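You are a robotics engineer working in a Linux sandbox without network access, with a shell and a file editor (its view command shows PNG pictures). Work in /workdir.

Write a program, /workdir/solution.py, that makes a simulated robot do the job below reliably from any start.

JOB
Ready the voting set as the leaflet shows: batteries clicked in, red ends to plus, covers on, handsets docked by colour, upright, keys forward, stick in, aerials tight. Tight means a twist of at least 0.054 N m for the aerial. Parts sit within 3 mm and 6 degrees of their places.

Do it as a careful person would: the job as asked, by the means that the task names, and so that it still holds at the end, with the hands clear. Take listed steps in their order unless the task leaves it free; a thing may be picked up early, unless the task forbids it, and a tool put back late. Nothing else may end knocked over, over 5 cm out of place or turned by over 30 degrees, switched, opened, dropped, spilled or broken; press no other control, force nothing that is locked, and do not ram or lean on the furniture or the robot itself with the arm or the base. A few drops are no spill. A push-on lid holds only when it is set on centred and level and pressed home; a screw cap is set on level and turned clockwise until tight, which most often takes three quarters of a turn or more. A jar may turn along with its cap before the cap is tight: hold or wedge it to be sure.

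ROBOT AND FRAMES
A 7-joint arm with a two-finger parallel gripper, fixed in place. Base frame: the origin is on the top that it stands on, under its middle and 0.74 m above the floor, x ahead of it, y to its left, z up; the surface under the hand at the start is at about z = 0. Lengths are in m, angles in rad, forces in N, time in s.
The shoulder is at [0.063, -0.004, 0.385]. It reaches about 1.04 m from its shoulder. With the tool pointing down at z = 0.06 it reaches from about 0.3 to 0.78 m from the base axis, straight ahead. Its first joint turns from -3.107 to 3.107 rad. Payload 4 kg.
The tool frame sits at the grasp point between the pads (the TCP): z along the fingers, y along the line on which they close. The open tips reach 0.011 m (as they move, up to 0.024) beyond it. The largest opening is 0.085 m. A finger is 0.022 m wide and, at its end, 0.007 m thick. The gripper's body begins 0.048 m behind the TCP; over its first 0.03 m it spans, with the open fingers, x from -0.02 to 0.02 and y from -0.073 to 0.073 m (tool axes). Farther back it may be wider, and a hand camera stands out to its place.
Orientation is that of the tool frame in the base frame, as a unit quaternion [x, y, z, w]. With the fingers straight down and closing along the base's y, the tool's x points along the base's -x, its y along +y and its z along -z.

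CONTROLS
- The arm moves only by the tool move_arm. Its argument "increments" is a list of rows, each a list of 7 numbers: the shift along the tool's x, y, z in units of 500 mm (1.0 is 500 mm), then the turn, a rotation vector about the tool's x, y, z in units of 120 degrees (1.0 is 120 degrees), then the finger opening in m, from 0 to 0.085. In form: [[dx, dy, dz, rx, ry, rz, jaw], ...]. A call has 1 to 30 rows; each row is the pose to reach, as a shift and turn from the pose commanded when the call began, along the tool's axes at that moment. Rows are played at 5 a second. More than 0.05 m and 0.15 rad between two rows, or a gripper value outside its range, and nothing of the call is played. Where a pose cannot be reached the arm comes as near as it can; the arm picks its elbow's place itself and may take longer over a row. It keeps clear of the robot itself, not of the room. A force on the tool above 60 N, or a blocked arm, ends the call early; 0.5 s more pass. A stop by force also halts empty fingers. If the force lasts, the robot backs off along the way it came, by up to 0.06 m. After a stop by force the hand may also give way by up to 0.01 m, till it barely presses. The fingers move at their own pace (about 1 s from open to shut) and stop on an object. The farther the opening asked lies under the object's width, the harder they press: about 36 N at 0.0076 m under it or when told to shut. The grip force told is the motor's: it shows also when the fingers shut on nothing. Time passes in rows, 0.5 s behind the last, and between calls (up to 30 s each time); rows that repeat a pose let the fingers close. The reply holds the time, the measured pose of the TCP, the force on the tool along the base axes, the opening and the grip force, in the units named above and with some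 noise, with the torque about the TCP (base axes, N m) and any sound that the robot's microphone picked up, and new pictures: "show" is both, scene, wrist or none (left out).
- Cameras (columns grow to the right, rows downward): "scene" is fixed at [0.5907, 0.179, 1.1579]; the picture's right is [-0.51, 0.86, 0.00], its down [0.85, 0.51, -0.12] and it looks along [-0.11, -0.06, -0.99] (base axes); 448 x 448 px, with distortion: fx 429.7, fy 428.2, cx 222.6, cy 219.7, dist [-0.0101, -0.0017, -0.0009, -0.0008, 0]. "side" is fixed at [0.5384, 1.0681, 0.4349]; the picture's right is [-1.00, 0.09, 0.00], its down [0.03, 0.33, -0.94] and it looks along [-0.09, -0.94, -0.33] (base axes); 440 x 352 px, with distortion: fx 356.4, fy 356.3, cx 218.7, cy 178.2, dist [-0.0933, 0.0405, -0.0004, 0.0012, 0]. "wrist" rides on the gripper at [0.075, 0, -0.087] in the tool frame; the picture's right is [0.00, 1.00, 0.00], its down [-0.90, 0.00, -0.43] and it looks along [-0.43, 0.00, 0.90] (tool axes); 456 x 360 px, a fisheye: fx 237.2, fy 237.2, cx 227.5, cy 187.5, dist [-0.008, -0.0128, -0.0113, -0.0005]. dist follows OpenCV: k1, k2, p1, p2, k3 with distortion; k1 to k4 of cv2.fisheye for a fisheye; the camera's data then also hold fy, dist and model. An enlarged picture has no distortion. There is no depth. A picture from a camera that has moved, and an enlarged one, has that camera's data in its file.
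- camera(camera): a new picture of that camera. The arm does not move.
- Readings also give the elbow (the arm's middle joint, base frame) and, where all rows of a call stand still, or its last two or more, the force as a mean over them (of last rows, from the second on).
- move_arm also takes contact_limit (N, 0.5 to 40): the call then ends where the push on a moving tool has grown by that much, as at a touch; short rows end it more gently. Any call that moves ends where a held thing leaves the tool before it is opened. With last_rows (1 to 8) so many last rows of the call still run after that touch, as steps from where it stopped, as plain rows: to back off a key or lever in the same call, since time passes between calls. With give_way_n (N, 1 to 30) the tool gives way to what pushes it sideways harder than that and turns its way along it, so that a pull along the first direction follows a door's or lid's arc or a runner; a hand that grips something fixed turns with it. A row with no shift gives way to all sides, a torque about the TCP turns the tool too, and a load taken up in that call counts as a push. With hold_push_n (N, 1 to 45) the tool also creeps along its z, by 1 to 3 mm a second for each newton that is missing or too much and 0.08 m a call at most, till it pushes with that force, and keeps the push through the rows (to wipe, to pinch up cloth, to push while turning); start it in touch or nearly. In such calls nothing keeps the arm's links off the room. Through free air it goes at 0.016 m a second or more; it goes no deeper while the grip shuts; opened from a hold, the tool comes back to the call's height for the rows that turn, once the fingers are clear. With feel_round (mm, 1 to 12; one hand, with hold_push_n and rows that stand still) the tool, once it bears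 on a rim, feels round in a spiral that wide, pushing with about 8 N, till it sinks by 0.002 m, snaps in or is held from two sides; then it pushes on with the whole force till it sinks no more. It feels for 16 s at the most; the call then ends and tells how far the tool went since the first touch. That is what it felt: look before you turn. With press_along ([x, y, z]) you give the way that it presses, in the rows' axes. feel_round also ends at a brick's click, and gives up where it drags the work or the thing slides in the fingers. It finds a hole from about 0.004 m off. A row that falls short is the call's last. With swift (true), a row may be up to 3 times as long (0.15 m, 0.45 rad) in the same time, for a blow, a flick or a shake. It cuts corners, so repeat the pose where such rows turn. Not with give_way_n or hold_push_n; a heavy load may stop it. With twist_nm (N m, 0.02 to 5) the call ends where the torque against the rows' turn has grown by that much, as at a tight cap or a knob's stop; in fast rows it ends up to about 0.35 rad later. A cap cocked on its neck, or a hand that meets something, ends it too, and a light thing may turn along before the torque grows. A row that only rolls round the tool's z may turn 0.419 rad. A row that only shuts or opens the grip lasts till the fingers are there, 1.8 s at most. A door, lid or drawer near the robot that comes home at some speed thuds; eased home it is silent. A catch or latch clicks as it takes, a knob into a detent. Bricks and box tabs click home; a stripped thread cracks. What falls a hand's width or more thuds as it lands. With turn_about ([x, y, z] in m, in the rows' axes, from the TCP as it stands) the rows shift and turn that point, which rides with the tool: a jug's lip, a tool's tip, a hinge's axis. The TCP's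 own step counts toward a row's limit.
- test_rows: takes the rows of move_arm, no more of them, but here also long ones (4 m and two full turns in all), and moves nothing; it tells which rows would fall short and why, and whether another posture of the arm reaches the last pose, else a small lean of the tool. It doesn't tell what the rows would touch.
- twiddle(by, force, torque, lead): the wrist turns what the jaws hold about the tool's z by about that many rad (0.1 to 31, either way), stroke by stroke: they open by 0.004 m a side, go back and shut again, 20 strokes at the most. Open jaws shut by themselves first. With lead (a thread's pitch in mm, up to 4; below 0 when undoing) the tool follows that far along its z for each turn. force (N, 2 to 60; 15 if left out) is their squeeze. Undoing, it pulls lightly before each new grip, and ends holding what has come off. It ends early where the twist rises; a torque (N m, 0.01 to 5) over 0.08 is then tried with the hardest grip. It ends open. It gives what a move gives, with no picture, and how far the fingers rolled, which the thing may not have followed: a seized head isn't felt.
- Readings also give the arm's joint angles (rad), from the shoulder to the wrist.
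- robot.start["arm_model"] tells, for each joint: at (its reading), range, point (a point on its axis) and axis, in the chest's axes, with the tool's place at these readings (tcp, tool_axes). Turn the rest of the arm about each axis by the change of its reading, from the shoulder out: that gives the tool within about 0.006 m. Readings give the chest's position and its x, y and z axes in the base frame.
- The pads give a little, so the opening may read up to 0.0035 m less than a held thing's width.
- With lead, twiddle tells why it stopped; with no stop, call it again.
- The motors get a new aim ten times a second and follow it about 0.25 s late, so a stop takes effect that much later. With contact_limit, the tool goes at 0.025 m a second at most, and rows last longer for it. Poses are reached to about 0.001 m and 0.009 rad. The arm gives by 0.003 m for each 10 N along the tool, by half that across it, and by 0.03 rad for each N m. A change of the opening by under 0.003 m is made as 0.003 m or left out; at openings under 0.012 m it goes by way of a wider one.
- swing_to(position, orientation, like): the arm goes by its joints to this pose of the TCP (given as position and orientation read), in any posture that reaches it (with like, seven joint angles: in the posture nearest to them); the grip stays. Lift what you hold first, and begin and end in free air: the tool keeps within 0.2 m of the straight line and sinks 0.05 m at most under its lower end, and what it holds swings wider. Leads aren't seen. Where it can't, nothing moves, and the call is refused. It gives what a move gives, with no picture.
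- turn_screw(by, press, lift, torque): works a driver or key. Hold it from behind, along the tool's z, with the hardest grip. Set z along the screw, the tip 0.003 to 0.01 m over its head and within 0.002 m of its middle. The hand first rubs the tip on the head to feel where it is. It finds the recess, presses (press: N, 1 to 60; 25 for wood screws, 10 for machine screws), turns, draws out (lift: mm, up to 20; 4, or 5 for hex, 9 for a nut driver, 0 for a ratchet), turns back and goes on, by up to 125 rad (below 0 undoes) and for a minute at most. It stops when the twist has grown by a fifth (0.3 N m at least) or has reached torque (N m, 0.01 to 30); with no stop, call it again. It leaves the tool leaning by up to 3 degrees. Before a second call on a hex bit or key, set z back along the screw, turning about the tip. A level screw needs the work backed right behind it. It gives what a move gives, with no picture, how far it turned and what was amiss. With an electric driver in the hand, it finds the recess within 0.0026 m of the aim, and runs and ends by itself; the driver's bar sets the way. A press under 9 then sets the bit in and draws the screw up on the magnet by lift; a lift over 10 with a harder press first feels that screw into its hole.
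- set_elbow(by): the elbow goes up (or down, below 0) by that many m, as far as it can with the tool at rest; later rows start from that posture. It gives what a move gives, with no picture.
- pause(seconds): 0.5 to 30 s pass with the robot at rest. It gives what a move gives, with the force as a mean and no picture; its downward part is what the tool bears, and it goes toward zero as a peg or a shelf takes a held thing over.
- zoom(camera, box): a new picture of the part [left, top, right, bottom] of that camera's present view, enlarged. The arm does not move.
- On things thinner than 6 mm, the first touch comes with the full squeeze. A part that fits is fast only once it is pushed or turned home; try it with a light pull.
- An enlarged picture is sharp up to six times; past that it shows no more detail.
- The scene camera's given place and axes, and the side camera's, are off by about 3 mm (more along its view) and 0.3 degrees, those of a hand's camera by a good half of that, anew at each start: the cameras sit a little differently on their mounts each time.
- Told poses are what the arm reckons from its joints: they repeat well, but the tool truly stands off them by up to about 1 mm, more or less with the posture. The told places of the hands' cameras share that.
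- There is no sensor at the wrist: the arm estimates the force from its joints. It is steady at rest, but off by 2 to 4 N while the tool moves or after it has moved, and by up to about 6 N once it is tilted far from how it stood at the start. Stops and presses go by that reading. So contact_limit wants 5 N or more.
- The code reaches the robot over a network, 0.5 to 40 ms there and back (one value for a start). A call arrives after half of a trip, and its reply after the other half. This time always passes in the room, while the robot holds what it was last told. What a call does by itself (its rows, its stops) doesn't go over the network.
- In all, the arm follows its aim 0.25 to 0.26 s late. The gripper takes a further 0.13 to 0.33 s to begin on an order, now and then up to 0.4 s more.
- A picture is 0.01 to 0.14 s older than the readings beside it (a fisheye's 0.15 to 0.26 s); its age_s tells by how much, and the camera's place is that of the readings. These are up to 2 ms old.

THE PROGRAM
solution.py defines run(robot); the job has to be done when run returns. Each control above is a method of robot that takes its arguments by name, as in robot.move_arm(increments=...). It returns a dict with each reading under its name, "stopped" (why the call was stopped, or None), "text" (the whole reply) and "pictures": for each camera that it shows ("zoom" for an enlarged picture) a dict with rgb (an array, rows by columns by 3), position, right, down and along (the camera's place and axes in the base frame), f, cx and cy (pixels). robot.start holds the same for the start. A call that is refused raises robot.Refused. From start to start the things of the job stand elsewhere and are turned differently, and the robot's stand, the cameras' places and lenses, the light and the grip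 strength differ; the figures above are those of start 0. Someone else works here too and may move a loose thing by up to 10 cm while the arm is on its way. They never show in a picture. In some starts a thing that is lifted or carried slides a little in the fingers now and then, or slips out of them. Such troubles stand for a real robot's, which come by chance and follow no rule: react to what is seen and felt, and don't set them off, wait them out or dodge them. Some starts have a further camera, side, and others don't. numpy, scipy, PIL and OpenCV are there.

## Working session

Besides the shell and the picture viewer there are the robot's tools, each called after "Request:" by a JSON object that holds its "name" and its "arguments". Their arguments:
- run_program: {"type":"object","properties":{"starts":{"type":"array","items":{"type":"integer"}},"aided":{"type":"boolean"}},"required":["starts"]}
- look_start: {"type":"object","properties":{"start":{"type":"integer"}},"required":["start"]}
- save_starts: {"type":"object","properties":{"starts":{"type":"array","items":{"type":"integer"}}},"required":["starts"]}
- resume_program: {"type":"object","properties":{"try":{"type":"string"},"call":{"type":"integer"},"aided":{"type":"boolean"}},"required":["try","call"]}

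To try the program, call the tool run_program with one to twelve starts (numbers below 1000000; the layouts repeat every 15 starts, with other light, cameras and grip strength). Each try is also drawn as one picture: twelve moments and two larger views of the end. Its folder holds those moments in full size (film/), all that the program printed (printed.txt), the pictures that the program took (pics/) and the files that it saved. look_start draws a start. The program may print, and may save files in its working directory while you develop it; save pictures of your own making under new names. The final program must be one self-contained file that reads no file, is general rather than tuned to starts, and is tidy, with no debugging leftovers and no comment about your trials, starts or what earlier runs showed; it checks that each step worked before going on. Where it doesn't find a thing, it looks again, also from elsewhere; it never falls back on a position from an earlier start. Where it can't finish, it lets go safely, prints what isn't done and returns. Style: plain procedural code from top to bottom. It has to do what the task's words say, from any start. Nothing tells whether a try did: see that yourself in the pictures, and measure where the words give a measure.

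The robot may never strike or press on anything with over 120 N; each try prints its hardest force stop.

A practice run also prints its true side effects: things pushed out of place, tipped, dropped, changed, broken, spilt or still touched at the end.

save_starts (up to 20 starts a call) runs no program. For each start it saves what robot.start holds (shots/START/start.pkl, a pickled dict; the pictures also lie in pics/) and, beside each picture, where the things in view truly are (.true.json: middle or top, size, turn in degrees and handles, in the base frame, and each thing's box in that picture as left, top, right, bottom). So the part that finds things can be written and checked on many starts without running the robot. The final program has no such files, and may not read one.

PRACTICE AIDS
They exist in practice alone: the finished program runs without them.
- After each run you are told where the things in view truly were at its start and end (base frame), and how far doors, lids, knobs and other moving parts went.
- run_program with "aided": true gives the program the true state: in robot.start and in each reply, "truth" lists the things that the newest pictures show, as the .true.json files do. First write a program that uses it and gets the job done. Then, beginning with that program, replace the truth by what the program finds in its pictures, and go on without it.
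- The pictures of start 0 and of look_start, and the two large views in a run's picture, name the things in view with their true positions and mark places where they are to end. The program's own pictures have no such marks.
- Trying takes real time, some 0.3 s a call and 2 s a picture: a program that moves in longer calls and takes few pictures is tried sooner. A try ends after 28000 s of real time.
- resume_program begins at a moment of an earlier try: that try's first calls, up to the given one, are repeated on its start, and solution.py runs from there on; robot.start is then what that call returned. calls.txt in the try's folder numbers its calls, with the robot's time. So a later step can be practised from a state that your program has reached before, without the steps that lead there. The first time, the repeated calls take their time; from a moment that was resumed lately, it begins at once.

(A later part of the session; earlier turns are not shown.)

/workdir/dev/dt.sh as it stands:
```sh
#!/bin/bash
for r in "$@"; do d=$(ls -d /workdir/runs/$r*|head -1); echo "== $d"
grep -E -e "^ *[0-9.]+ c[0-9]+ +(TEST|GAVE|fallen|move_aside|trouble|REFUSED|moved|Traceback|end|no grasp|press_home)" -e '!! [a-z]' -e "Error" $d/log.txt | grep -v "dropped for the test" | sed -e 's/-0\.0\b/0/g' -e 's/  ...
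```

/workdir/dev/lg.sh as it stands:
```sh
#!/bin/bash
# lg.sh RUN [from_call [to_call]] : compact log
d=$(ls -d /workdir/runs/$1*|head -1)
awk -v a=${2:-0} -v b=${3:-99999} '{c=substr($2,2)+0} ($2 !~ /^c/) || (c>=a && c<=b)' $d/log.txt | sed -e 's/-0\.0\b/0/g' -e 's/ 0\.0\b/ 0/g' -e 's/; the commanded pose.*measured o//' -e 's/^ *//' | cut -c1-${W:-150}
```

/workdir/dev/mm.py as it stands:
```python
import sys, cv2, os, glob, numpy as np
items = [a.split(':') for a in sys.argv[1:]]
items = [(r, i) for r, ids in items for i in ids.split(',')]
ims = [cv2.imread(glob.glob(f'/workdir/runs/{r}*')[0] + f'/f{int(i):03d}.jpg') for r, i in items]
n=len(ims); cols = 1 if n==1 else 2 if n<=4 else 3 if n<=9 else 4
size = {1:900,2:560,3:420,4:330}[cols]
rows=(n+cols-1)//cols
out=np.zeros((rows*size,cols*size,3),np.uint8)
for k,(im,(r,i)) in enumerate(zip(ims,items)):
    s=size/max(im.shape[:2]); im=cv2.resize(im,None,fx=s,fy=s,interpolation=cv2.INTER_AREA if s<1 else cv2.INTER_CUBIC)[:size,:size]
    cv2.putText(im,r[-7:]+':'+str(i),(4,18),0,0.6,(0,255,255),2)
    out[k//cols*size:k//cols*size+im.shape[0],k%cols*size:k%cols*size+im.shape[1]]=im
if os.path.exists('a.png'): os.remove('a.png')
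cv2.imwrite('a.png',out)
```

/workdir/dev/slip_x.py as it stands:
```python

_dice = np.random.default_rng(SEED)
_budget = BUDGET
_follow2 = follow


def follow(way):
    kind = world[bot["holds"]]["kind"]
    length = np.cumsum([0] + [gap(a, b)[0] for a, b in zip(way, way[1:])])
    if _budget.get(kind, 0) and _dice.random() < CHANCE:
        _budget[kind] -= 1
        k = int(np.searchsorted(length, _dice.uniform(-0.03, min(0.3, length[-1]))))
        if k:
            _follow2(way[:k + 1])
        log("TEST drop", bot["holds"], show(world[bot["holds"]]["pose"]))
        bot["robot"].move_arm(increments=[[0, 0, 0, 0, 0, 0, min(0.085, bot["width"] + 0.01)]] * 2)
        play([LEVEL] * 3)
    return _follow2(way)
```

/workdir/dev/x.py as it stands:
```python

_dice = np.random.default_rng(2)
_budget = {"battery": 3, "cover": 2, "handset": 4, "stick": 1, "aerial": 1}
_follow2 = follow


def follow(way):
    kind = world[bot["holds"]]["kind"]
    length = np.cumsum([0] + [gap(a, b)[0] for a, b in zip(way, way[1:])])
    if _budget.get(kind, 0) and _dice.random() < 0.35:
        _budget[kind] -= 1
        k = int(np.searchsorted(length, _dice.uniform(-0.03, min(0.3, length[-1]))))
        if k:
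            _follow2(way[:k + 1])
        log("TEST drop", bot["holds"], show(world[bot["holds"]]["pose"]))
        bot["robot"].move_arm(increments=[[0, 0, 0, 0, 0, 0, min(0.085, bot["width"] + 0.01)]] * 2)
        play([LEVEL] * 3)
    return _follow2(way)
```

Request:
{"name": "run_program", "arguments": {"starts": [13,6,8,9], "aided": true}}

```text
start 13: the program ran to its end; ended at 2686 s after 1928 calls; force stops 0; side effects: none; picture: runs/039_start13/film.png
truly, at the start (base frame, m): voting dock middle [0.399, -0.008, 0.027], turned -150.0 degrees; blue voting handset middle [0.31, 0.113, 0.012], turned -133.0 degrees; green voting handset middle [0.17, 0.138, 0.012], turned -168.0 degrees; orange voting handset middle [0.344, 0.262, 0.012], turned -124.0 degrees; battery middle [0.792, 0.236, 0.007], turned 143.0 degrees; battery middle [0.29, 0.378, 0.007], turned -164.0 degrees; blue battery cover middle [0.686, 0.462, 0.006], turned 157.0 degrees; battery middle [0.478, 0.426, 0.007], turned -88.0 degrees; battery middle [0.699, 0.091, 0.007], turned -159.0 degrees; green battery cover middle [0.535, 0.182, 0.006], turned -94.0 degrees; battery middle [0.723, 0.17, 0.007], turned 41.0 degrees; battery middle [0.263, 0.182, 0.007], turned 150.0 degrees; orange battery cover middle [0.621, 0.126, 0.006], turned -150.0 degrees; aerial middle [0.27, -0.168, 0.05], turned -165.0 degrees; aerial middle [0.173, -0.194, 0.05], turned -165.0 degrees; receiver stick middle [0.221, -0.181, 0.035], turned -165.0 degrees
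truly, at the end (base frame, m): voting dock middle [0.399, -0.008, 0.027], turned -150.0 degrees; blue voting handset middle [0.461, 0.047, 0.083], turned -60.0 degrees; green voting handset middle [0.391, 0.006, 0.083], turned -59.0 degrees; orange voting handset middle [0.323, -0.035, 0.083], turned 136.0 degrees; battery middle [0.469, 0.051, 0.086], turned 29.0 degrees; battery middle [0.331, -0.031, 0.08], turned -150.0 degrees; blue battery cover middle [0.464, 0.042, 0.086], turned -56.0 degrees; battery middle [0.399, 0.01, 0.086], turned -138.0 degrees; battery middle [0.383, 0.001, 0.086], turned 30.0 degrees; green battery cover middle [0.394, 0.001, 0.086], turned -144.0 degrees; battery middle [0.453, 0.042, 0.086], turned 30.0 degrees; battery middle [0.315, -0.04, 0.08], turned 30.0 degrees; orange battery cover middle [0.326, -0.04, 0.08], turned 31.0 degrees; aerial middle [0.522, 0.015, 0.091], turned -143.0 degrees; aerial middle [0.384, 0.188, 0.046], turned -172.0 degrees; receiver stick middle [0.385, -0.063, 0.058], turned -150.0 degrees
batteries in the orange handset: the battery 1 slipped out of the fingers
batteries in the green handset: the green handset slipped out of the fingers
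batteries in the green handset: the battery 4 slipped out of the fingers
batteries in the green handset: the battery 4 slipped out of the fingers
batteries in the green handset: the battery 5 slipped out of the fingers
batteries in the blue handset: the battery 3 cannot be brought to its place in this grip
batteries in the blue handset: the battery 4 lies where the hand cannot get at it
batteries in the blue handset: the battery 4 lies where the hand cannot get at it
the orange cover: the orange handset slipped out of the fingers
docking the orange handset: the orange handset slipped out of the fingers
docking the orange handset: the orange handset slipped out of the fingers
docking the green handset: the green handset slipped out of the fingers
docking the blue handset: the blue handset slipped out of the fingers
the left aerial: the aerial 2 slipped out of the fingers
the left aerial: the aerial 2 cannot be brought to its place in this grip
the right aerial: the aerial 2 slipped out of the fingers
the right aerial: the aerial 2 lies where the hand cannot get at it
the right aerial: the aerial 2 lies where the hand cannot get at it
the right aerial: the aerial 2 lies where the hand cannot get at it
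the right aerial: the aerial 2 lies where the hand cannot get at it
the right aerial: the aerial 2 lies where the hand cannot get at it
the right aerial: the aerial 2 lies where the hand cannot get at it
the right aerial: the aerial 2 lies where the hand cannot get at it
the right aerial: the aerial 2 lies where the hand cannot get at it
the right aerial: the aerial 2 lies where the hand cannot get at it
the right aerial: the aerial 2 lies where the hand cannot get at it
the right aerial: the aerial 2 lies where the hand cannot get at it
Not done: the right aerial

start 6: the program ran to its end; ended at 1797 s after 1268 calls; force stops 0; side effects: none; picture: runs/039_start6/film.png
truly, at the start (base frame, m): voting dock middle [0.483, 0.014, 0.027], turned -134.0 degrees; blue voting handset middle [0.355, 0.058, 0.012], turned -143.0 degrees; green voting handset middle [0.233, 0.104, 0.012], turned -108.0 degrees; orange voting handset middle [0.449, 0.195, 0.012], turned -129.0 degrees; battery middle [0.693, 0.502, 0.007], turned 173.0 degrees; battery middle [0.67, 0.267, 0.007], turned 67.0 degrees; blue battery cover middle [0.789, 0.3, 0.006], turned -66.0 degrees; battery middle [0.336, 0.212, 0.007], turned -155.0 degrees; battery middle [0.725, 0.09, 0.007], turned 142.0 degrees; green battery cover middle [0.607, 0.185, 0.006], turned 101.0 degrees; battery middle [0.396, 0.386, 0.007], turned -93.0 degrees; battery middle [0.5, 0.347, 0.007], turned 174.0 degrees; orange battery cover middle [0.744, 0.168, 0.006], turned 45.0 degrees; aerial middle [0.314, -0.065, 0.05], turned -128.0 degrees; aerial middle [0.253, -0.144, 0.05], turned -128.0 degrees; receiver stick middle [0.283, -0.104, 0.035], turned -128.0 degrees
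truly, at the end (base frame, m): voting dock middle [0.484, 0.015, 0.027], turned -133.0 degrees; blue voting handset middle [0.527, 0.084, 0.083], turned -44.0 degrees; green voting handset middle [0.473, 0.026, 0.083], turned -44.0 degrees; orange voting handset middle [0.417, -0.033, 0.083], turned -43.0 degrees; battery middle [0.534, 0.09, 0.086], turned 47.0 degrees; battery middle [0.479, 0.032, 0.086], turned -133.0 degrees; blue battery cover middle [0.532, 0.08, 0.086], turned 46.0 degrees; battery middle [0.424, -0.027, 0.086], turned -132.0 degrees; battery middle [0.522, 0.077, 0.086], turned 47.0 degrees; green battery cover middle [0.477, 0.022, 0.086], turned -180.0 degrees; battery middle [0.467, 0.019, 0.086], turned -133.0 degrees; battery middle [0.412, -0.04, 0.086], turned -125.0 degrees; orange battery cover middle [0.422, -0.037, 0.086], turned 137.0 degrees; aerial middle [0.595, 0.071, 0.091], turned -90.0 degrees; aerial middle [0.434, -0.099, 0.091], turned -116.0 degrees; receiver stick middle [0.485, -0.042, 0.058], turned -134.0 degrees
batteries in the orange handset: the battery 5 slipped out of the fingers
batteries in the orange handset: the battery 1 slipped out of the fingers
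batteries in the green handset: the green handset slipped out of the fingers
batteries in the green handset: the green handset slipped out of the fingers
batteries in the green handset: the battery 6 slipped out of the fingers
docking the green handset: the green handset slipped out of the fingers
docking the blue handset: the blue handset slipped out of the fingers
the left aerial: the aerial 2 slipped out of the fingers
The voting set is ready.

start 8: the program ran to its end; ended at 1804 s after 1327 calls; force stops 0; side effects: none; picture: runs/039_start8/film.png
truly, at the start (base frame, m): voting dock middle [0.532, -0.01, 0.027], turned -136.0 degrees; blue voting handset middle [0.324, 0.155, 0.012], turned -116.0 degrees; green voting handset middle [0.2, 0.052, 0.012], turned -125.0 degrees; orange voting handset middle [0.452, 0.229, 0.012], turned -25.0 degrees; battery middle [0.586, 0.42, 0.007], turned 54.0 degrees; battery middle [0.644, 0.258, 0.007], turned 21.0 degrees; blue battery cover middle [0.826, 0.295, 0.006], turned 168.0 degrees; battery middle [0.492, 0.409, 0.007], turned 36.0 degrees; battery middle [0.54, 0.369, 0.007], turned 82.0 degrees; green battery cover middle [0.599, 0.189, 0.006], turned -137.0 degrees; battery middle [0.481, 0.32, 0.007], turned -30.0 degrees; battery middle [0.717, 0.296, 0.007], turned 56.0 degrees; orange battery cover middle [0.711, 0.134, 0.006], turned -86.0 degrees; aerial middle [0.343, -0.21, 0.05], turned -155.0 degrees; aerial middle [0.253, -0.253, 0.05], turned -155.0 degrees; receiver stick middle [0.298, -0.232, 0.035], turned -155.0 degrees
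truly, at the end (base frame, m): voting dock middle [0.532, -0.01, 0.027], turned -136.0 degrees; blue voting handset middle [0.579, 0.057, 0.083], turned -46.0 degrees; green voting handset middle [0.521, 0.002, 0.083], turned -47.0 degrees; orange voting handset middle [0.464, -0.054, 0.083], turned -46.0 degrees; battery middle [0.528, 0.007, 0.086], turned 42.0 degrees; battery middle [0.573, 0.05, 0.086], turned 42.0 degrees; blue battery cover middle [0.583, 0.052, 0.086], turned -97.0 degrees; battery middle [0.515, -0.005, 0.086], turned 42.0 degrees; battery middle [0.471, -0.048, 0.086], turned 43.0 degrees; green battery cover middle [0.525, -0.003, 0.086], turned -112.0 degrees; battery middle [0.458, -0.06, 0.086], turned 42.0 degrees; battery middle [0.586, 0.062, 0.086], turned 43.0 degrees; orange battery cover middle [0.468, -0.058, 0.086], turned -46.0 degrees; aerial middle [0.343, -0.21, 0.05], turned -168.0 degrees; aerial middle [0.646, 0.041, 0.091], turned -134.0 degrees; receiver stick middle [0.531, -0.067, 0.058], turned -136.0 degrees
batteries in the orange handset: the battery 5 slipped out of the fingers
batteries in the orange handset: the battery 6 slipped out of the fingers
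batteries in the green handset: the green handset slipped out of the fingers
batteries in the green handset: the green handset slipped out of the fingers
batteries in the green handset: the battery 1 slipped out of the fingers
docking the green handset: the green handset slipped out of the fingers
docking the blue handset: the blue handset slipped out of the fingers
the right aerial: the aerial 1 slipped out of the fingers
the right aerial: the aerial 1 lies where the hand cannot get at it
the right aerial: the aerial 1 lies where the hand cannot get at it
the right aerial: the aerial 1 lies where the hand cannot get at it
the right aerial: the aerial 1 lies where the hand cannot get at it
the right aerial: the aerial 1 lies where the hand cannot get at it
the right aerial: the aerial 1 lies where the hand cannot get at it
the right aerial: the aerial 1 lies where the hand cannot get at it
the right aerial: the aerial 1 lies where the hand cannot get at it
the right aerial: the aerial 1 lies where the hand cannot get at it
the right aerial: the aerial 1 lies where the hand cannot get at it
the right aerial: the aerial 1 lies where the hand cannot get at it
Not done: the right aerial

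start 9: the program ran to its end; ended at 1994 s after 1400 calls; force stops 0; side effects: none; picture: runs/039_start9/film.png
truly, at the start (base frame, m): voting dock middle [0.47, -0.031, 0.027], turned -118.0 degrees; blue voting handset middle [0.297, 0.038, 0.012], turned -120.0 degrees; green voting handset middle [0.201, -0.152, 0.012], turned -144.0 degrees; orange voting handset middle [0.33, 0.202, 0.012], turned -137.0 degrees; battery middle [0.401, 0.136, 0.007], turned -171.0 degrees; battery middle [0.872, 0.236, 0.007], turned 99.0 degrees; blue battery cover middle [0.686, 0.424, 0.006], turned -41.0 degrees; battery middle [0.69, 0.152, 0.007], turned -50.0 degrees; battery middle [0.689, 0.054, 0.007], turned 169.0 degrees; green battery cover middle [0.6, 0.122, 0.006], turned -132.0 degrees; battery middle [0.758, 0.165, 0.007], turned -34.0 degrees; battery middle [0.444, 0.336, 0.007], turned 85.0 degrees; orange battery cover middle [0.697, 0.234, 0.006], turned -142.0 degrees; aerial middle [0.344, -0.232, 0.05], turned -165.0 degrees; aerial middle [0.247, -0.257, 0.05], turned -165.0 degrees; receiver stick middle [0.296, -0.244, 0.035], turned -165.0 degrees
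truly, at the end (base frame, m): voting dock middle [0.47, -0.031, 0.027], turned -118.0 degrees; blue voting handset middle [0.494, 0.046, 0.083], turned -28.0 degrees; green voting handset middle [0.455, -0.023, 0.083], turned -29.0 degrees; orange voting handset middle [0.419, -0.094, 0.083], turned -28.0 degrees; battery middle [0.415, -0.103, 0.086], turned 61.0 degrees; battery middle [0.498, 0.054, 0.086], turned 61.0 degrees; blue battery cover middle [0.499, 0.043, 0.086], turned -26.0 degrees; battery middle [0.46, -0.016, 0.086], turned 62.0 degrees; battery middle [0.452, -0.031, 0.086], turned 62.0 degrees; green battery cover middle [0.461, -0.026, 0.086], turned -49.0 degrees; battery middle [0.49, 0.038, 0.086], turned 61.0 degrees; battery middle [0.423, -0.087, 0.086], turned -118.0 degrees; orange battery cover middle [0.424, -0.097, 0.086], turned -31.0 degrees; aerial middle [0.562, 0.052, 0.091], turned -114.0 degrees; aerial middle [0.451, -0.154, 0.091], turned -130.0 degrees; receiver stick middle [0.486, -0.085, 0.058], turned -118.0 degrees
batteries in the orange handset: the battery 3 slipped out of the fingers
batteries in the orange handset: the battery 4 slipped out of the fingers
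batteries in the green handset: the green handset slipped out of the fingers
batteries in the green handset: the green handset slipped out of the fingers
batteries in the green handset: the battery 5 slipped out of the fingers
the green cover: the green handset lies where the hand cannot get at it
the green cover: the green handset has not been found
the green cover: the green handset has not been found
the green cover: the green handset lies where the hand cannot get at it
docking the orange handset: the orange handset slipped out of the fingers
docking the green handset: the green handset was not held as it seemed
the left aerial: the aerial 1 slipped out of the fingers
The voting set is ready.
```

```bash
cd /workdir/dev; W=150 N=200 ./dt.sh 039_start13 | awk '{c=substr($1,2)+0} c>=540 && c<1800' | grep -v press_home | head -90
```

```text
c545 fallen f051 battery 4 [461.5 128.7 7.0] yaw 43 tilt 99 truth ([0.46, 0.128, 0.007], 43, 101) 1.1s
c552 fallen f053 battery 4 [459.6 128.1 7.7] yaw 43 tilt 92 truth ([0.46, 0.128, 0.007], 43, 101) 1.7s
c552 move_aside battery 4 list
c630 move_aside orange handset list
c643 TEST drop orange handset [349.4 242.2 71.6 0 0.3 -121.7]
c645 trouble the orange handset slipped out of the fingers
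c653 fallen f060 orange handset [352.8 245.7 11.7] yaw -121 tilt 1 truth ([0.352, 0.246, 0.012], -121, 0) 1.0s
c661 fallen f062 orange handset [351.4 246.9 11.0] yaw -121 tilt 0 truth ([0.352, 0.246, 0.012], -121, 0) 1.6s
c764 move_aside blue cover list
c839 move_aside orange handset list
c839 move_aside orange handset
c850 !! the held thing left the toolne [] z 85.0 F [1.4, -0.3, -1.5] w 0.0409
c851 trouble the orange handset slipped out of the fingers
c859 fallen f076 orange handset [356.7 249.6 13.0] yaw -121 tilt 5 truth ([0.355, 0.25, 0.012], -121, 0) 1.0s
c867 fallen f078 orange handset [354.4 251.4 11.6] yaw -121 tilt 1 truth ([0.355, 0.25, 0.012], -121, 0) 1.5s
c867 move_aside orange handset list
c867 move_aside orange handset
c894 move_aside orange handset list
c942 TEST drop orange handset [356.5 112.8 131.2 -95.5 -47.6 -95.5]
c944 trouble the orange handset slipped out of the fingers
c952 fallen f084 orange handset [358.1 113.5 62.0] yaw -85 tilt 89 truth ([0.357, 0.113, 0.062], 53, 90) 0.9s
c960 fallen f086 orange handset [355.8 113.8 61.9] yaw 103 tilt 89 truth ([0.357, 0.113, 0.062], 53, 90) 1.3s
c960 move_aside orange handset list
c998 moved rack [-1.9 6.5 0 0 0 -0.6]
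c1086 move_aside green handset list
c1086 move_aside green handset
c1102 TEST drop green handset [305.4 272.6 71.7 -0.1 -0.1 131.1]
c1104 trouble the green handset slipped out of the fingers
c1113 fallen f097 green handset [307.2 272.9 11.3] yaw 131 tilt 1 truth ([0.305, 0.273, 0.012], 131, 0) 0.8s
c1121 fallen f099 green handset [304.4 272.4 11.2] yaw 130 tilt 0 truth ([0.305, 0.273, 0.012], 131, 0) 1.4s
c1121 move_aside green handset list
c1184 !! it sank and bears again, or is held from two sides [] z 139.8 F [4.2, 2.2, 2.3] w 0.05
c1190 move_aside blue handset list
c1204 !! the held thing left the toolne [] z 86.3 F [0.9, 2.1, 0.8] w 0.0413
c1205 trouble the blue handset slipped out of the fingers
c1214 fallen f107 blue handset [312.8 463.6 11.0] yaw -117 tilt 0 truth ([0.31, 0.464, 0.012], -117, 0) 0.9s
c1222 fallen f109 blue handset [310.8 465.3 12.5] yaw -117 tilt 1 truth ([0.31, 0.464, 0.012], -117, 0) 1.3s
c1222 move_aside blue handset list
c1399 !! it sank and bears again, or is held from two sides [] z 89.5 F [0.6, 1.2, 3.3] w 0.0189
c1414 move_aside aerial 2 list
c1429 TEST drop aerial 2 [173.7 -194.1 109.3 0.3 -0.4 -165]
c1431 trouble the aerial 2 slipped out of the fingers
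c1438 fallen f124 aerial 2 [201.1 -30.2 7.0] yaw -105 tilt 89 truth ([0.199, -0.031, 0.007], -105, 90) 0.8s
c1449 fallen f126 aerial 2 [198.7 -29.0 6.9] yaw -103 tilt 92 truth ([0.199, -0.031, 0.007], -105, 90) 1.5s
c1449 move_aside aerial 2 list
c1449 move_aside aerial 2
c1449 move_aside orange handset
c1480 move_aside aerial 2 list 0 [-4.2 0 23.4 0 -120.0 0]
c1510 move_aside aerial 2 list
c1531 trouble the aerial 2 cannot be brought to its place in this grip
c1587 !! it sank and bears again, or is held from two sides [] z 140.5 F [-0.6, 1.5, 2] w 0.05
c1594 move_aside aerial 1 list
c1670 !! the twist at the wrist rose to the torque asked for ['fingers rolled: 9.983'] z 133.0 F [-0.3, 1.6, 0.1] w 0.0175
c1671 !! the twist at the wrist rose to the torque asked for ['fingers rolled: 0.035'] z 132.8 F [1.8, 1.8, 1.4] w 0.0175
c1673 move_aside aerial 2 list
c1727 !! the held thing left the toolne [] z 163.5 F [0.8, 1.6, 0.9] w 0.0028
c1728 trouble the aerial 2 slipped out of the fingers
c1736 fallen f150 aerial 2 [1026.9 335.1 33.3] yaw -140 tilt 135 truth ([0.522, 0.015, 0.091], -143, 0) 0.9s
c1745 fallen f152 aerial 2 [1094.2 316.4 39.2] yaw -60 tilt 148 truth ([0.522, 0.015, 0.091], -143, 0) 1.3s
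c1745 move_aside aerial 2
c1745 trouble the aerial 2 lies where the hand cannot get at it
c1747 REFUSED swing_to it found no way there; nothing moved
c1754 fallen f153 aerial 2 [1026.7 335.0 33.1] yaw -148 tilt 134 truth ([0.522, 0.015, 0.091], -143, 0) 0.9s
c1755 REFUSED swing_to it found no way there; nothing moved
c1763 fallen f155 aerial 2 [1095.8 316.8 38.6] yaw -58 tilt 146 truth ([0.522, 0.015, 0.091], -143, 0) 1.3s
c1763 move_aside aerial 2
c1763 trouble the aerial 2 lies where the hand cannot get at it
c1765 REFUSED swing_to it found no way there; nothing moved
c1772 fallen f156 aerial 2 [1029.6 333.3 34.3] yaw 65 tilt 49 truth ([0.522, 0.015, 0.091], -143, 0) 0.9s
c1773 REFUSED swing_to it found no way there; nothing moved
c1781 fallen f158 aerial 2 [1105.9 303.0 43.8] yaw 131 tilt 25 truth ([0.522, 0.015, 0.091], -143, 0) 1.4s
c1781 move_aside aerial 2
c1781 trouble the aerial 2 lies where the hand cannot get at it
c1783 REFUSED swing_to it found no way there; nothing moved
c1790 fallen f159 aerial 2 [1029.8 333.3 33.8] yaw 59 tilt 50 truth ([0.522, 0.015, 0.091], -143, 0) 0.9s
c1791 REFUSED swing_to it found no way there; nothing moved
c1799 fallen f161 aerial 2 [1094.5 313.0 40.3] yaw -77 tilt 150 truth ([0.522, 0.015, 0.091], -143, 0) 1.4s
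c1799 move_aside aerial 2
c1799 trouble the aerial 2 lies where the hand cannot get at it
```

```bash
cd /workdir/dev; ./lg.sh 039_start13 867 1086 | grep -E "locate|regard|top lead|set_down|pitch|move_aside" | cut -c1-135;  python3 mm.py 039_start13:87,88,89,90,149,152 >/dev/null
```

```text
1100.5 c867   move_aside orange handset list
1100.5 c867    move_aside orange handset
1108.4 c872      top lead 0.28
1108.4 c872      locate f079 orange handset d [-0.1 0.4 -0.2 0 0 -0.1] share 1.00 at [354.8 250.4 11.3 0 0 -121.3]
1118.4 c879      -> {pitch=0.000 offset=0.000 width=0.050 opening=0.066 cost=0.001 total=0.302}
1118.4 c879     set_down [350.0 170.0 11.5 0 0 -60.0]
1122.5 c882       regard f080 orange handset d [-0.2 0.1 0.2 0 -0.2 0] share 0.88 at [350.2 171.0 71.4 0.2 -0.6 -60.2]
1134.8 c894    move_aside orange handset list
1142.1 c900      top lead 0.37
1142.1 c900      locate f081 orange handset d [0.7 0.3 -0.5 0 0 -0.2] share 0.99 at [351.1 170.9 11.0 0 0 -59.7]
1153.6 c909      -> {pitch=0.524 offset=0.000 width=0.050 opening=0.066 cost=0.620 total=0.825}
1153.6 c909     set_down [350.0 170.0 62.0 -69.3 -69.3 -69.3]
1160.8 c914       regard f082 orange handset d [-0.7 0.2 0.7 0 0.1 -0.2] share 0.96 at [349.6 171.1 121.2 -68.9 -69.3 -69.6]
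1180.4 c933    top lead 0.02
1180.4 c933    locate f083 orange handset d [-0.9 0.8 -1.0 0.1 0 0] share 0.81 at [349.2 168.5 61.1 -69.0 -69.4 -69.0]
1190.9 c941    -> {pitch=0.000 offset=0.000 width=0.050 opening=0.066 cost=0.010 total=0.667}
1217.4 c960   move_aside orange handset list
1217.4 c960    move_aside orange handset list
1228.9 c967      top lead 0.13
1228.9 c967      locate f087 orange handset d [0.3 0.4 -0.4 0 0 0] share 0.96 at [356.2 113.9 61.7 -41.2 83.0 41.2]
1240.8 c976      -> {pitch=-0.524 offset=0.000 width=0.023 opening=0.039 cost=0.558 total=1.052}
1240.8 c976     set_down [350.0 170.0 25.0 -69.3 69.3 -69.3]
1247.0 c980       regard f088 orange handset d [-1.4 -0.6 0 0 0 0] share 0.97 at [349.5 171.0 85.8 -69.3 69.2 -69.1]
1259.0 c992    move_aside orange handset list
1270.5 c999      top lead 0.05
1270.5 c999      locate f089 orange handset d [0.1 0.1 -0.5 0 -0.2 0] share 0.99 at [351.3 170.0 24.9 -69.1 69.5 -69.5]
1280.2 c1005     top lead -0.01
1280.2 c1005     locate f090 orange handset d [0.9 0.3 0.3 0 0 0] share 0.99 at [351.1 168.9 24.6 -69.2 69.4 -69.4]
1293.8 c1012     -> {pitch=0.524 offset=0.000 width=0.023 opening=0.039 cost=1.067 total=1.265}
1293.8 c1012    set_down [350.0 170.0 62.0 127.3 0 127.3]
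1299.4 c1016      regard f091 orange handset d [-0.6 -0.4 0.2 0 0.1 0.2] share 1.00 at [350.1 170.9 120.7 -127.2 0.2 -127.2]
1321.0 c1037   top lead -0.03
1321.0 c1037   locate f092 orange handset d [-0.8 0.5 -0.9 0.2 0 0] share 0.87 at [348.7 171.6 61.2 -127.0 -0.7 -127.0]
1332.1 c1046   -> {pitch=0.000 offset=0.000 width=0.050 opening=0.066 cost=0.007 total=0.574}
1336.2 c1049   regard f093 orange handset d [1.4 -0.2 0.2 0 -0.4 0.2] share 0.87 at [321.4 -33.1 160.5 91.3 -52.9 90.7]
1336.2 c1051   locate f094 dock d [-0.5 -0.2 0.6 0 0 0] share 0.99 at [398.7 -6.7 22.6 0 0 -149.8]
1344.0 c1059  locate f095 dock d [0 0.1 -0.1 0 0 0] share 1.00 at [398.7 -6.7 22.5 0 0 -149.8]
1365.8 c1086  move_aside green handset list
1365.8 c1086   move_aside green handset
```

View /workdir/dev/a.png

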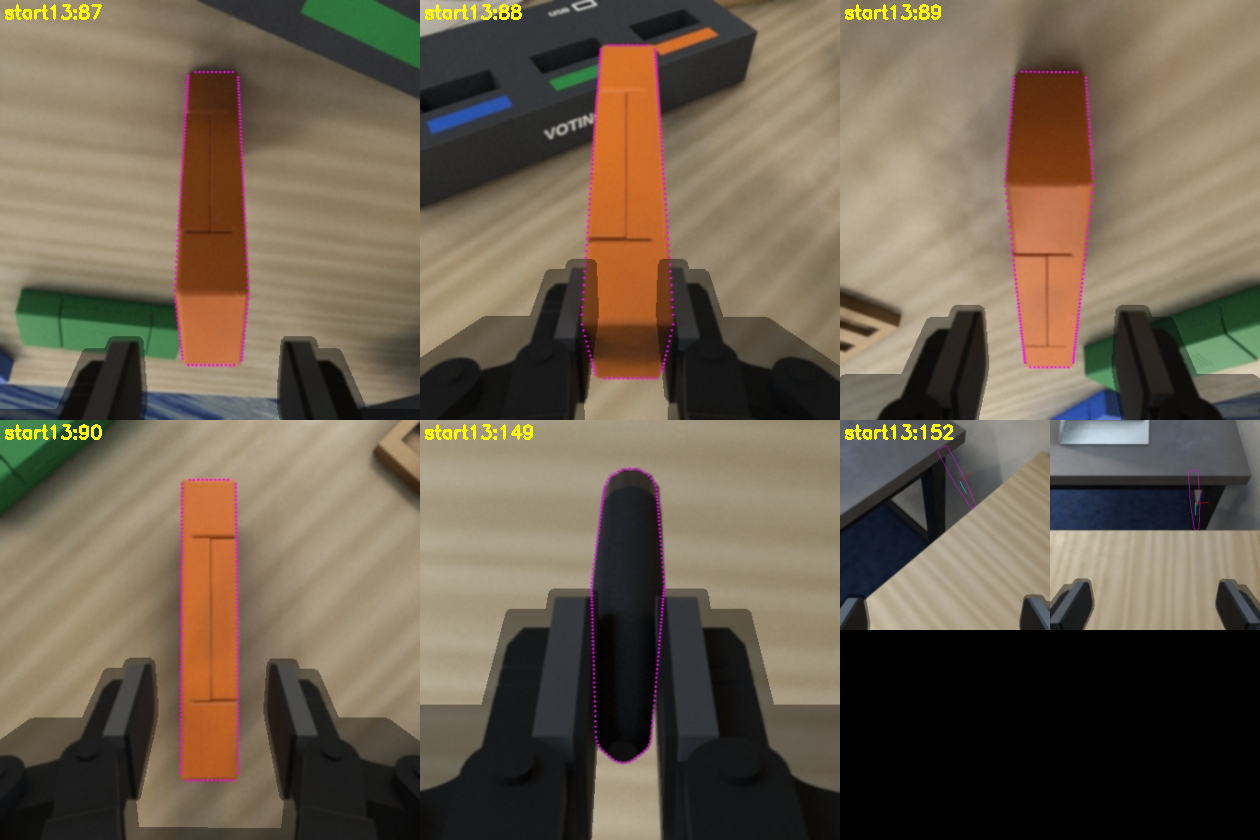

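```bash
cd /workdir/dev; W=150 N=400 ./dt.sh 039_start8 | grep -A12 "TEST drop aerial" | head -14;  W=150 N=400 ./dt.sh 039_start9 | grep -B6 -A22 "green handset lies" | head -34 | grep -v press_home; W=150 N=400 ./dt.sh 039_start13 | grep -B12 -A4 "battery 4 lies" | grep -v press_home
```

```text
c1170 TEST drop aerial 1 [342.4 -210.7 109.8 -0.2 0.2 -154.5]
c1172 trouble the aerial 1 slipped out of the fingers
c1179 fallen f097 aerial 1 [584.5 -520.9 7.0] yaw -42 tilt 89 truth ([0.343, -0.21, 0.05], -168, 0) 0.8s
c1187 fallen f099 aerial 1 [581.5 -525.0 6.9] yaw -75 tilt 94 truth ([0.343, -0.21, 0.05], -168, 0) 1.2s
c1187 move_aside aerial 1 list
c1187 move_aside aerial 1
c1187 trouble the aerial 1 lies where the hand cannot get at it
c1193 fallen f100 aerial 1 [585.1 -520.6 6.9] yaw -47 tilt 90 truth ([0.343, -0.21, 0.05], -168, 0) 0.8s
c1200 fallen f102 aerial 1 [612.5 -494.2 7.0] yaw -70 tilt 94 truth ([0.343, -0.21, 0.05], -168, 0) 1.3s
c1200 move_aside aerial 1 list
c1200 move_aside aerial 1
c1200 trouble the aerial 1 lies where the hand cannot get at it
c1206 fallen f103 aerial 1 [585.3 -518.3 8.9] yaw -4 tilt 87 truth ([0.343, -0.21, 0.05], -168, 0) 0.7s
c386 moved orange handset [-1.0 3.9 0 0 0 -0.5]
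c444 move_aside battery 2 list
c572 move_aside green handset list
c572 trouble the green handset lies where the hand cannot get at it
c578 fallen f050 green handset [354.5 -24.3 11.4] yaw -136 tilt 1 truth ([0.354, -0.027, 0.012], -137, 0) 1.1s
c585 fallen f052 green handset None truth ([0.354, -0.027, 0.012], -137, 0) 1.5s
c585 trouble the green handset has not been found
c591 fallen f053 green handset None truth ([0.354, -0.027, 0.012], -137, 0) 0.1s
c597 fallen f055 green handset [354.9 -24.4 11.6] yaw -136 tilt 1 truth ([0.354, -0.027, 0.012], -137, 0) 1.0s
c603 fallen f057 green handset None truth ([0.354, -0.027, 0.012], -137, 0) 1.5s
c603 trouble the green handset has not been found
c609 fallen f058 green handset None truth ([0.354, -0.027, 0.012], -137, 0) 0.1s
c615 fallen f060 green handset None truth ([0.354, -0.027, 0.012], -137, 0) 0.1s
c618 fallen f062 green handset [364.0 -24.7 40.4] yaw -139 tilt 18 truth ([0.354, -0.027, 0.012], -137, 0) 0.9s
c624 fallen f064 green handset [354.2 -25.7 11.0] yaw -136 tilt 0 truth ([0.354, -0.027, 0.012], -137, 0) 1.6s
c624 move_aside green handset list
c638 trouble the green handset lies where the hand cannot get at it
c644 fallen f066 green handset [315.8 -4.8 12.7] yaw 44 tilt 3 truth ([0.316, -0.006, 0.012], -137, 0) 1.0s
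c651 fallen f068 green handset [317.5 -6.2 11.0] yaw -134 tilt 0 truth ([0.316, -0.006, 0.012], -137, 0) 1.5s
c651 move_aside green handset list
c737 move_aside blue cover list
c824 move_aside orange handset list
c824 move_aside orange handset
c836 TEST drop orange handset [343.8 208.5 70.0 0 0 -136.3]
c838 trouble the orange handset slipped out of the fingers
c845 fallen f080 orange handset [345.0 208.1 13.5] yaw -136 tilt 6 truth ([0.344, 0.208, 0.012], -136, 0) 0.9s
c852 fallen f082 orange handset [343.5 209.8 11.7] yaw -136 tilt 1 truth ([0.344, 0.208, 0.012], -136, 0) 1.6s
c852 move_aside orange handset list
c852 move_aside orange handset
c279 fallen f027 battery 4 [479.1 122.8 7.0] yaw 44 tilt 116 truth ([0.478, 0.121, 0.007], 43, 39) 1.0s
c286 fallen f029 battery 4 [477.3 122.2 8.3] yaw 43 tilt 100 truth ([0.478, 0.121, 0.007], 43, 39) 1.4s
c298 !! the held thing left the toolne [] z 89.2 F [1.7, 1.5, -1.3] w 0.0046
c299 trouble the battery 5 slipped out of the fingers
c307 fallen f031 battery 5 [699.1 92.9 6.9] yaw -158 tilt 90 truth ([0.699, 0.092, 0.007], -158, 2) 0.9s
c316 fallen f033 battery 5 [698.7 92.2 7.0] yaw -158 tilt 94 truth ([0.699, 0.092, 0.007], -158, 2) 1.6s
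c368 move_aside battery 3 list
c412 trouble the battery 3 cannot be brought to its place in this grip
c436 move_aside blue handset list
c514 move_aside battery 4 list
c514 trouble the battery 4 lies where the hand cannot get at it
c521 fallen f048 battery 4 [478.4 122.9 8.7] yaw 44 tilt 106 truth ([0.478, 0.121, 0.007], 43, 39) 1.1s
c528 fallen f050 battery 4 [477.7 122.2 7.5] yaw 44 tilt 97 truth ([0.478, 0.121, 0.007], 43, 39) 1.7s
c528 move_aside battery 4 list
c538 trouble the battery 4 lies where the hand cannot get at it
c545 fallen f051 battery 4 [461.5 128.7 7.0] yaw 43 tilt 99 truth ([0.46, 0.128, 0.007], 43, 101) 1.1s
c552 fallen f053 battery 4 [459.6 128.1 7.7] yaw 43 tilt 92 truth ([0.46, 0.128, 0.007], 43, 101) 1.7s
c552 move_aside battery 4 list
```

```bash
cd /workdir/dev; ls; wc -l p*.py; cat build.sh; cat slip.sh
```

```text
a.png
b.png
build.sh
c2.py
calib.py
col.py
drops.py
drops_x.py
dry.py
dt.sh
e.py
e1.py
e2.py
e3.py
e4.py
ed.py
ex1.py
ex10.py
ex11.py
ex2.py
ex3.py
ex4.py
ex5.py
ex6.py
ex7.py
ex8.py
ex9.py
ex_base.py
ex_m.py
final.py
fing.py
he.pkl
layouts.pkl
ld.py
lg.sh
m.py
mk_layouts.py
mm.py
mont.py
o1.txt
o2.txt
old1
old_p1.py
old_p3.py
p1_geometry.py
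p2_arm.py
p3_vision.py
p4_space.py
p5_plans.py
p6_looking.py
p6b_fallen.py
p7_handling.py
p8_job.py
rd.sh
rect.py
slip.sh
slip_x.py
sm.sh
st.py
t.py
t1.py
t10.py
t11.py
t12.py
t13.py
t14.py
t2.py
t20.py
t21.py
t3.py
t4.py
t5.py
t6.py
t7.py
t8.py
t9.py
t_a.py
t_bay.py
t_dock.py
t_ev.py
t_fall.py
t_lv.py
t_rect.py
t_reg.py
t_sharp.py
t_stick.py
t_stud.py
t_way.py
tail_dev.py
top.py
vt.py
x.py
   198 p1_geometry.py
    79 p2_arm.py
   271 p3_vision.py
   312 p4_space.py
   216 p5_plans.py
   419 p6_looking.py
   239 p6b_fallen.py
   292 p7_handling.py
   342 p8_job.py
  2368 total
#!/bin/bash
cd /workdir/dev
cat p1_geometry.py p2_arm.py p3_vision.py p4_space.py p5_plans.py p6_looking.py p6b_fallen.py p7_handling.py p8_job.py > final.py
if [ "$1" = final ]; then cp final.py ../solution.py; else (cat final.py; echo; echo "_EXTRA = '${EXTRA}'.split()"; cat tail_dev.py $1) > ../solution.py; fi
python3 -m py_compile ../solution.py && wc -l final.py; python3 -m pyflakes final.py 2>/dev/null
true
#!/bin/bash
# slip.sh SEED CHANCE BUDGET
cd /workdir/dev
sed -e "s/SEED/$1/" -e "s/CHANCE/$2/" -e "s/BUDGET/$3/" slip_x.py > x.py; EXTRA="drag_out" ./build.sh x.py
```

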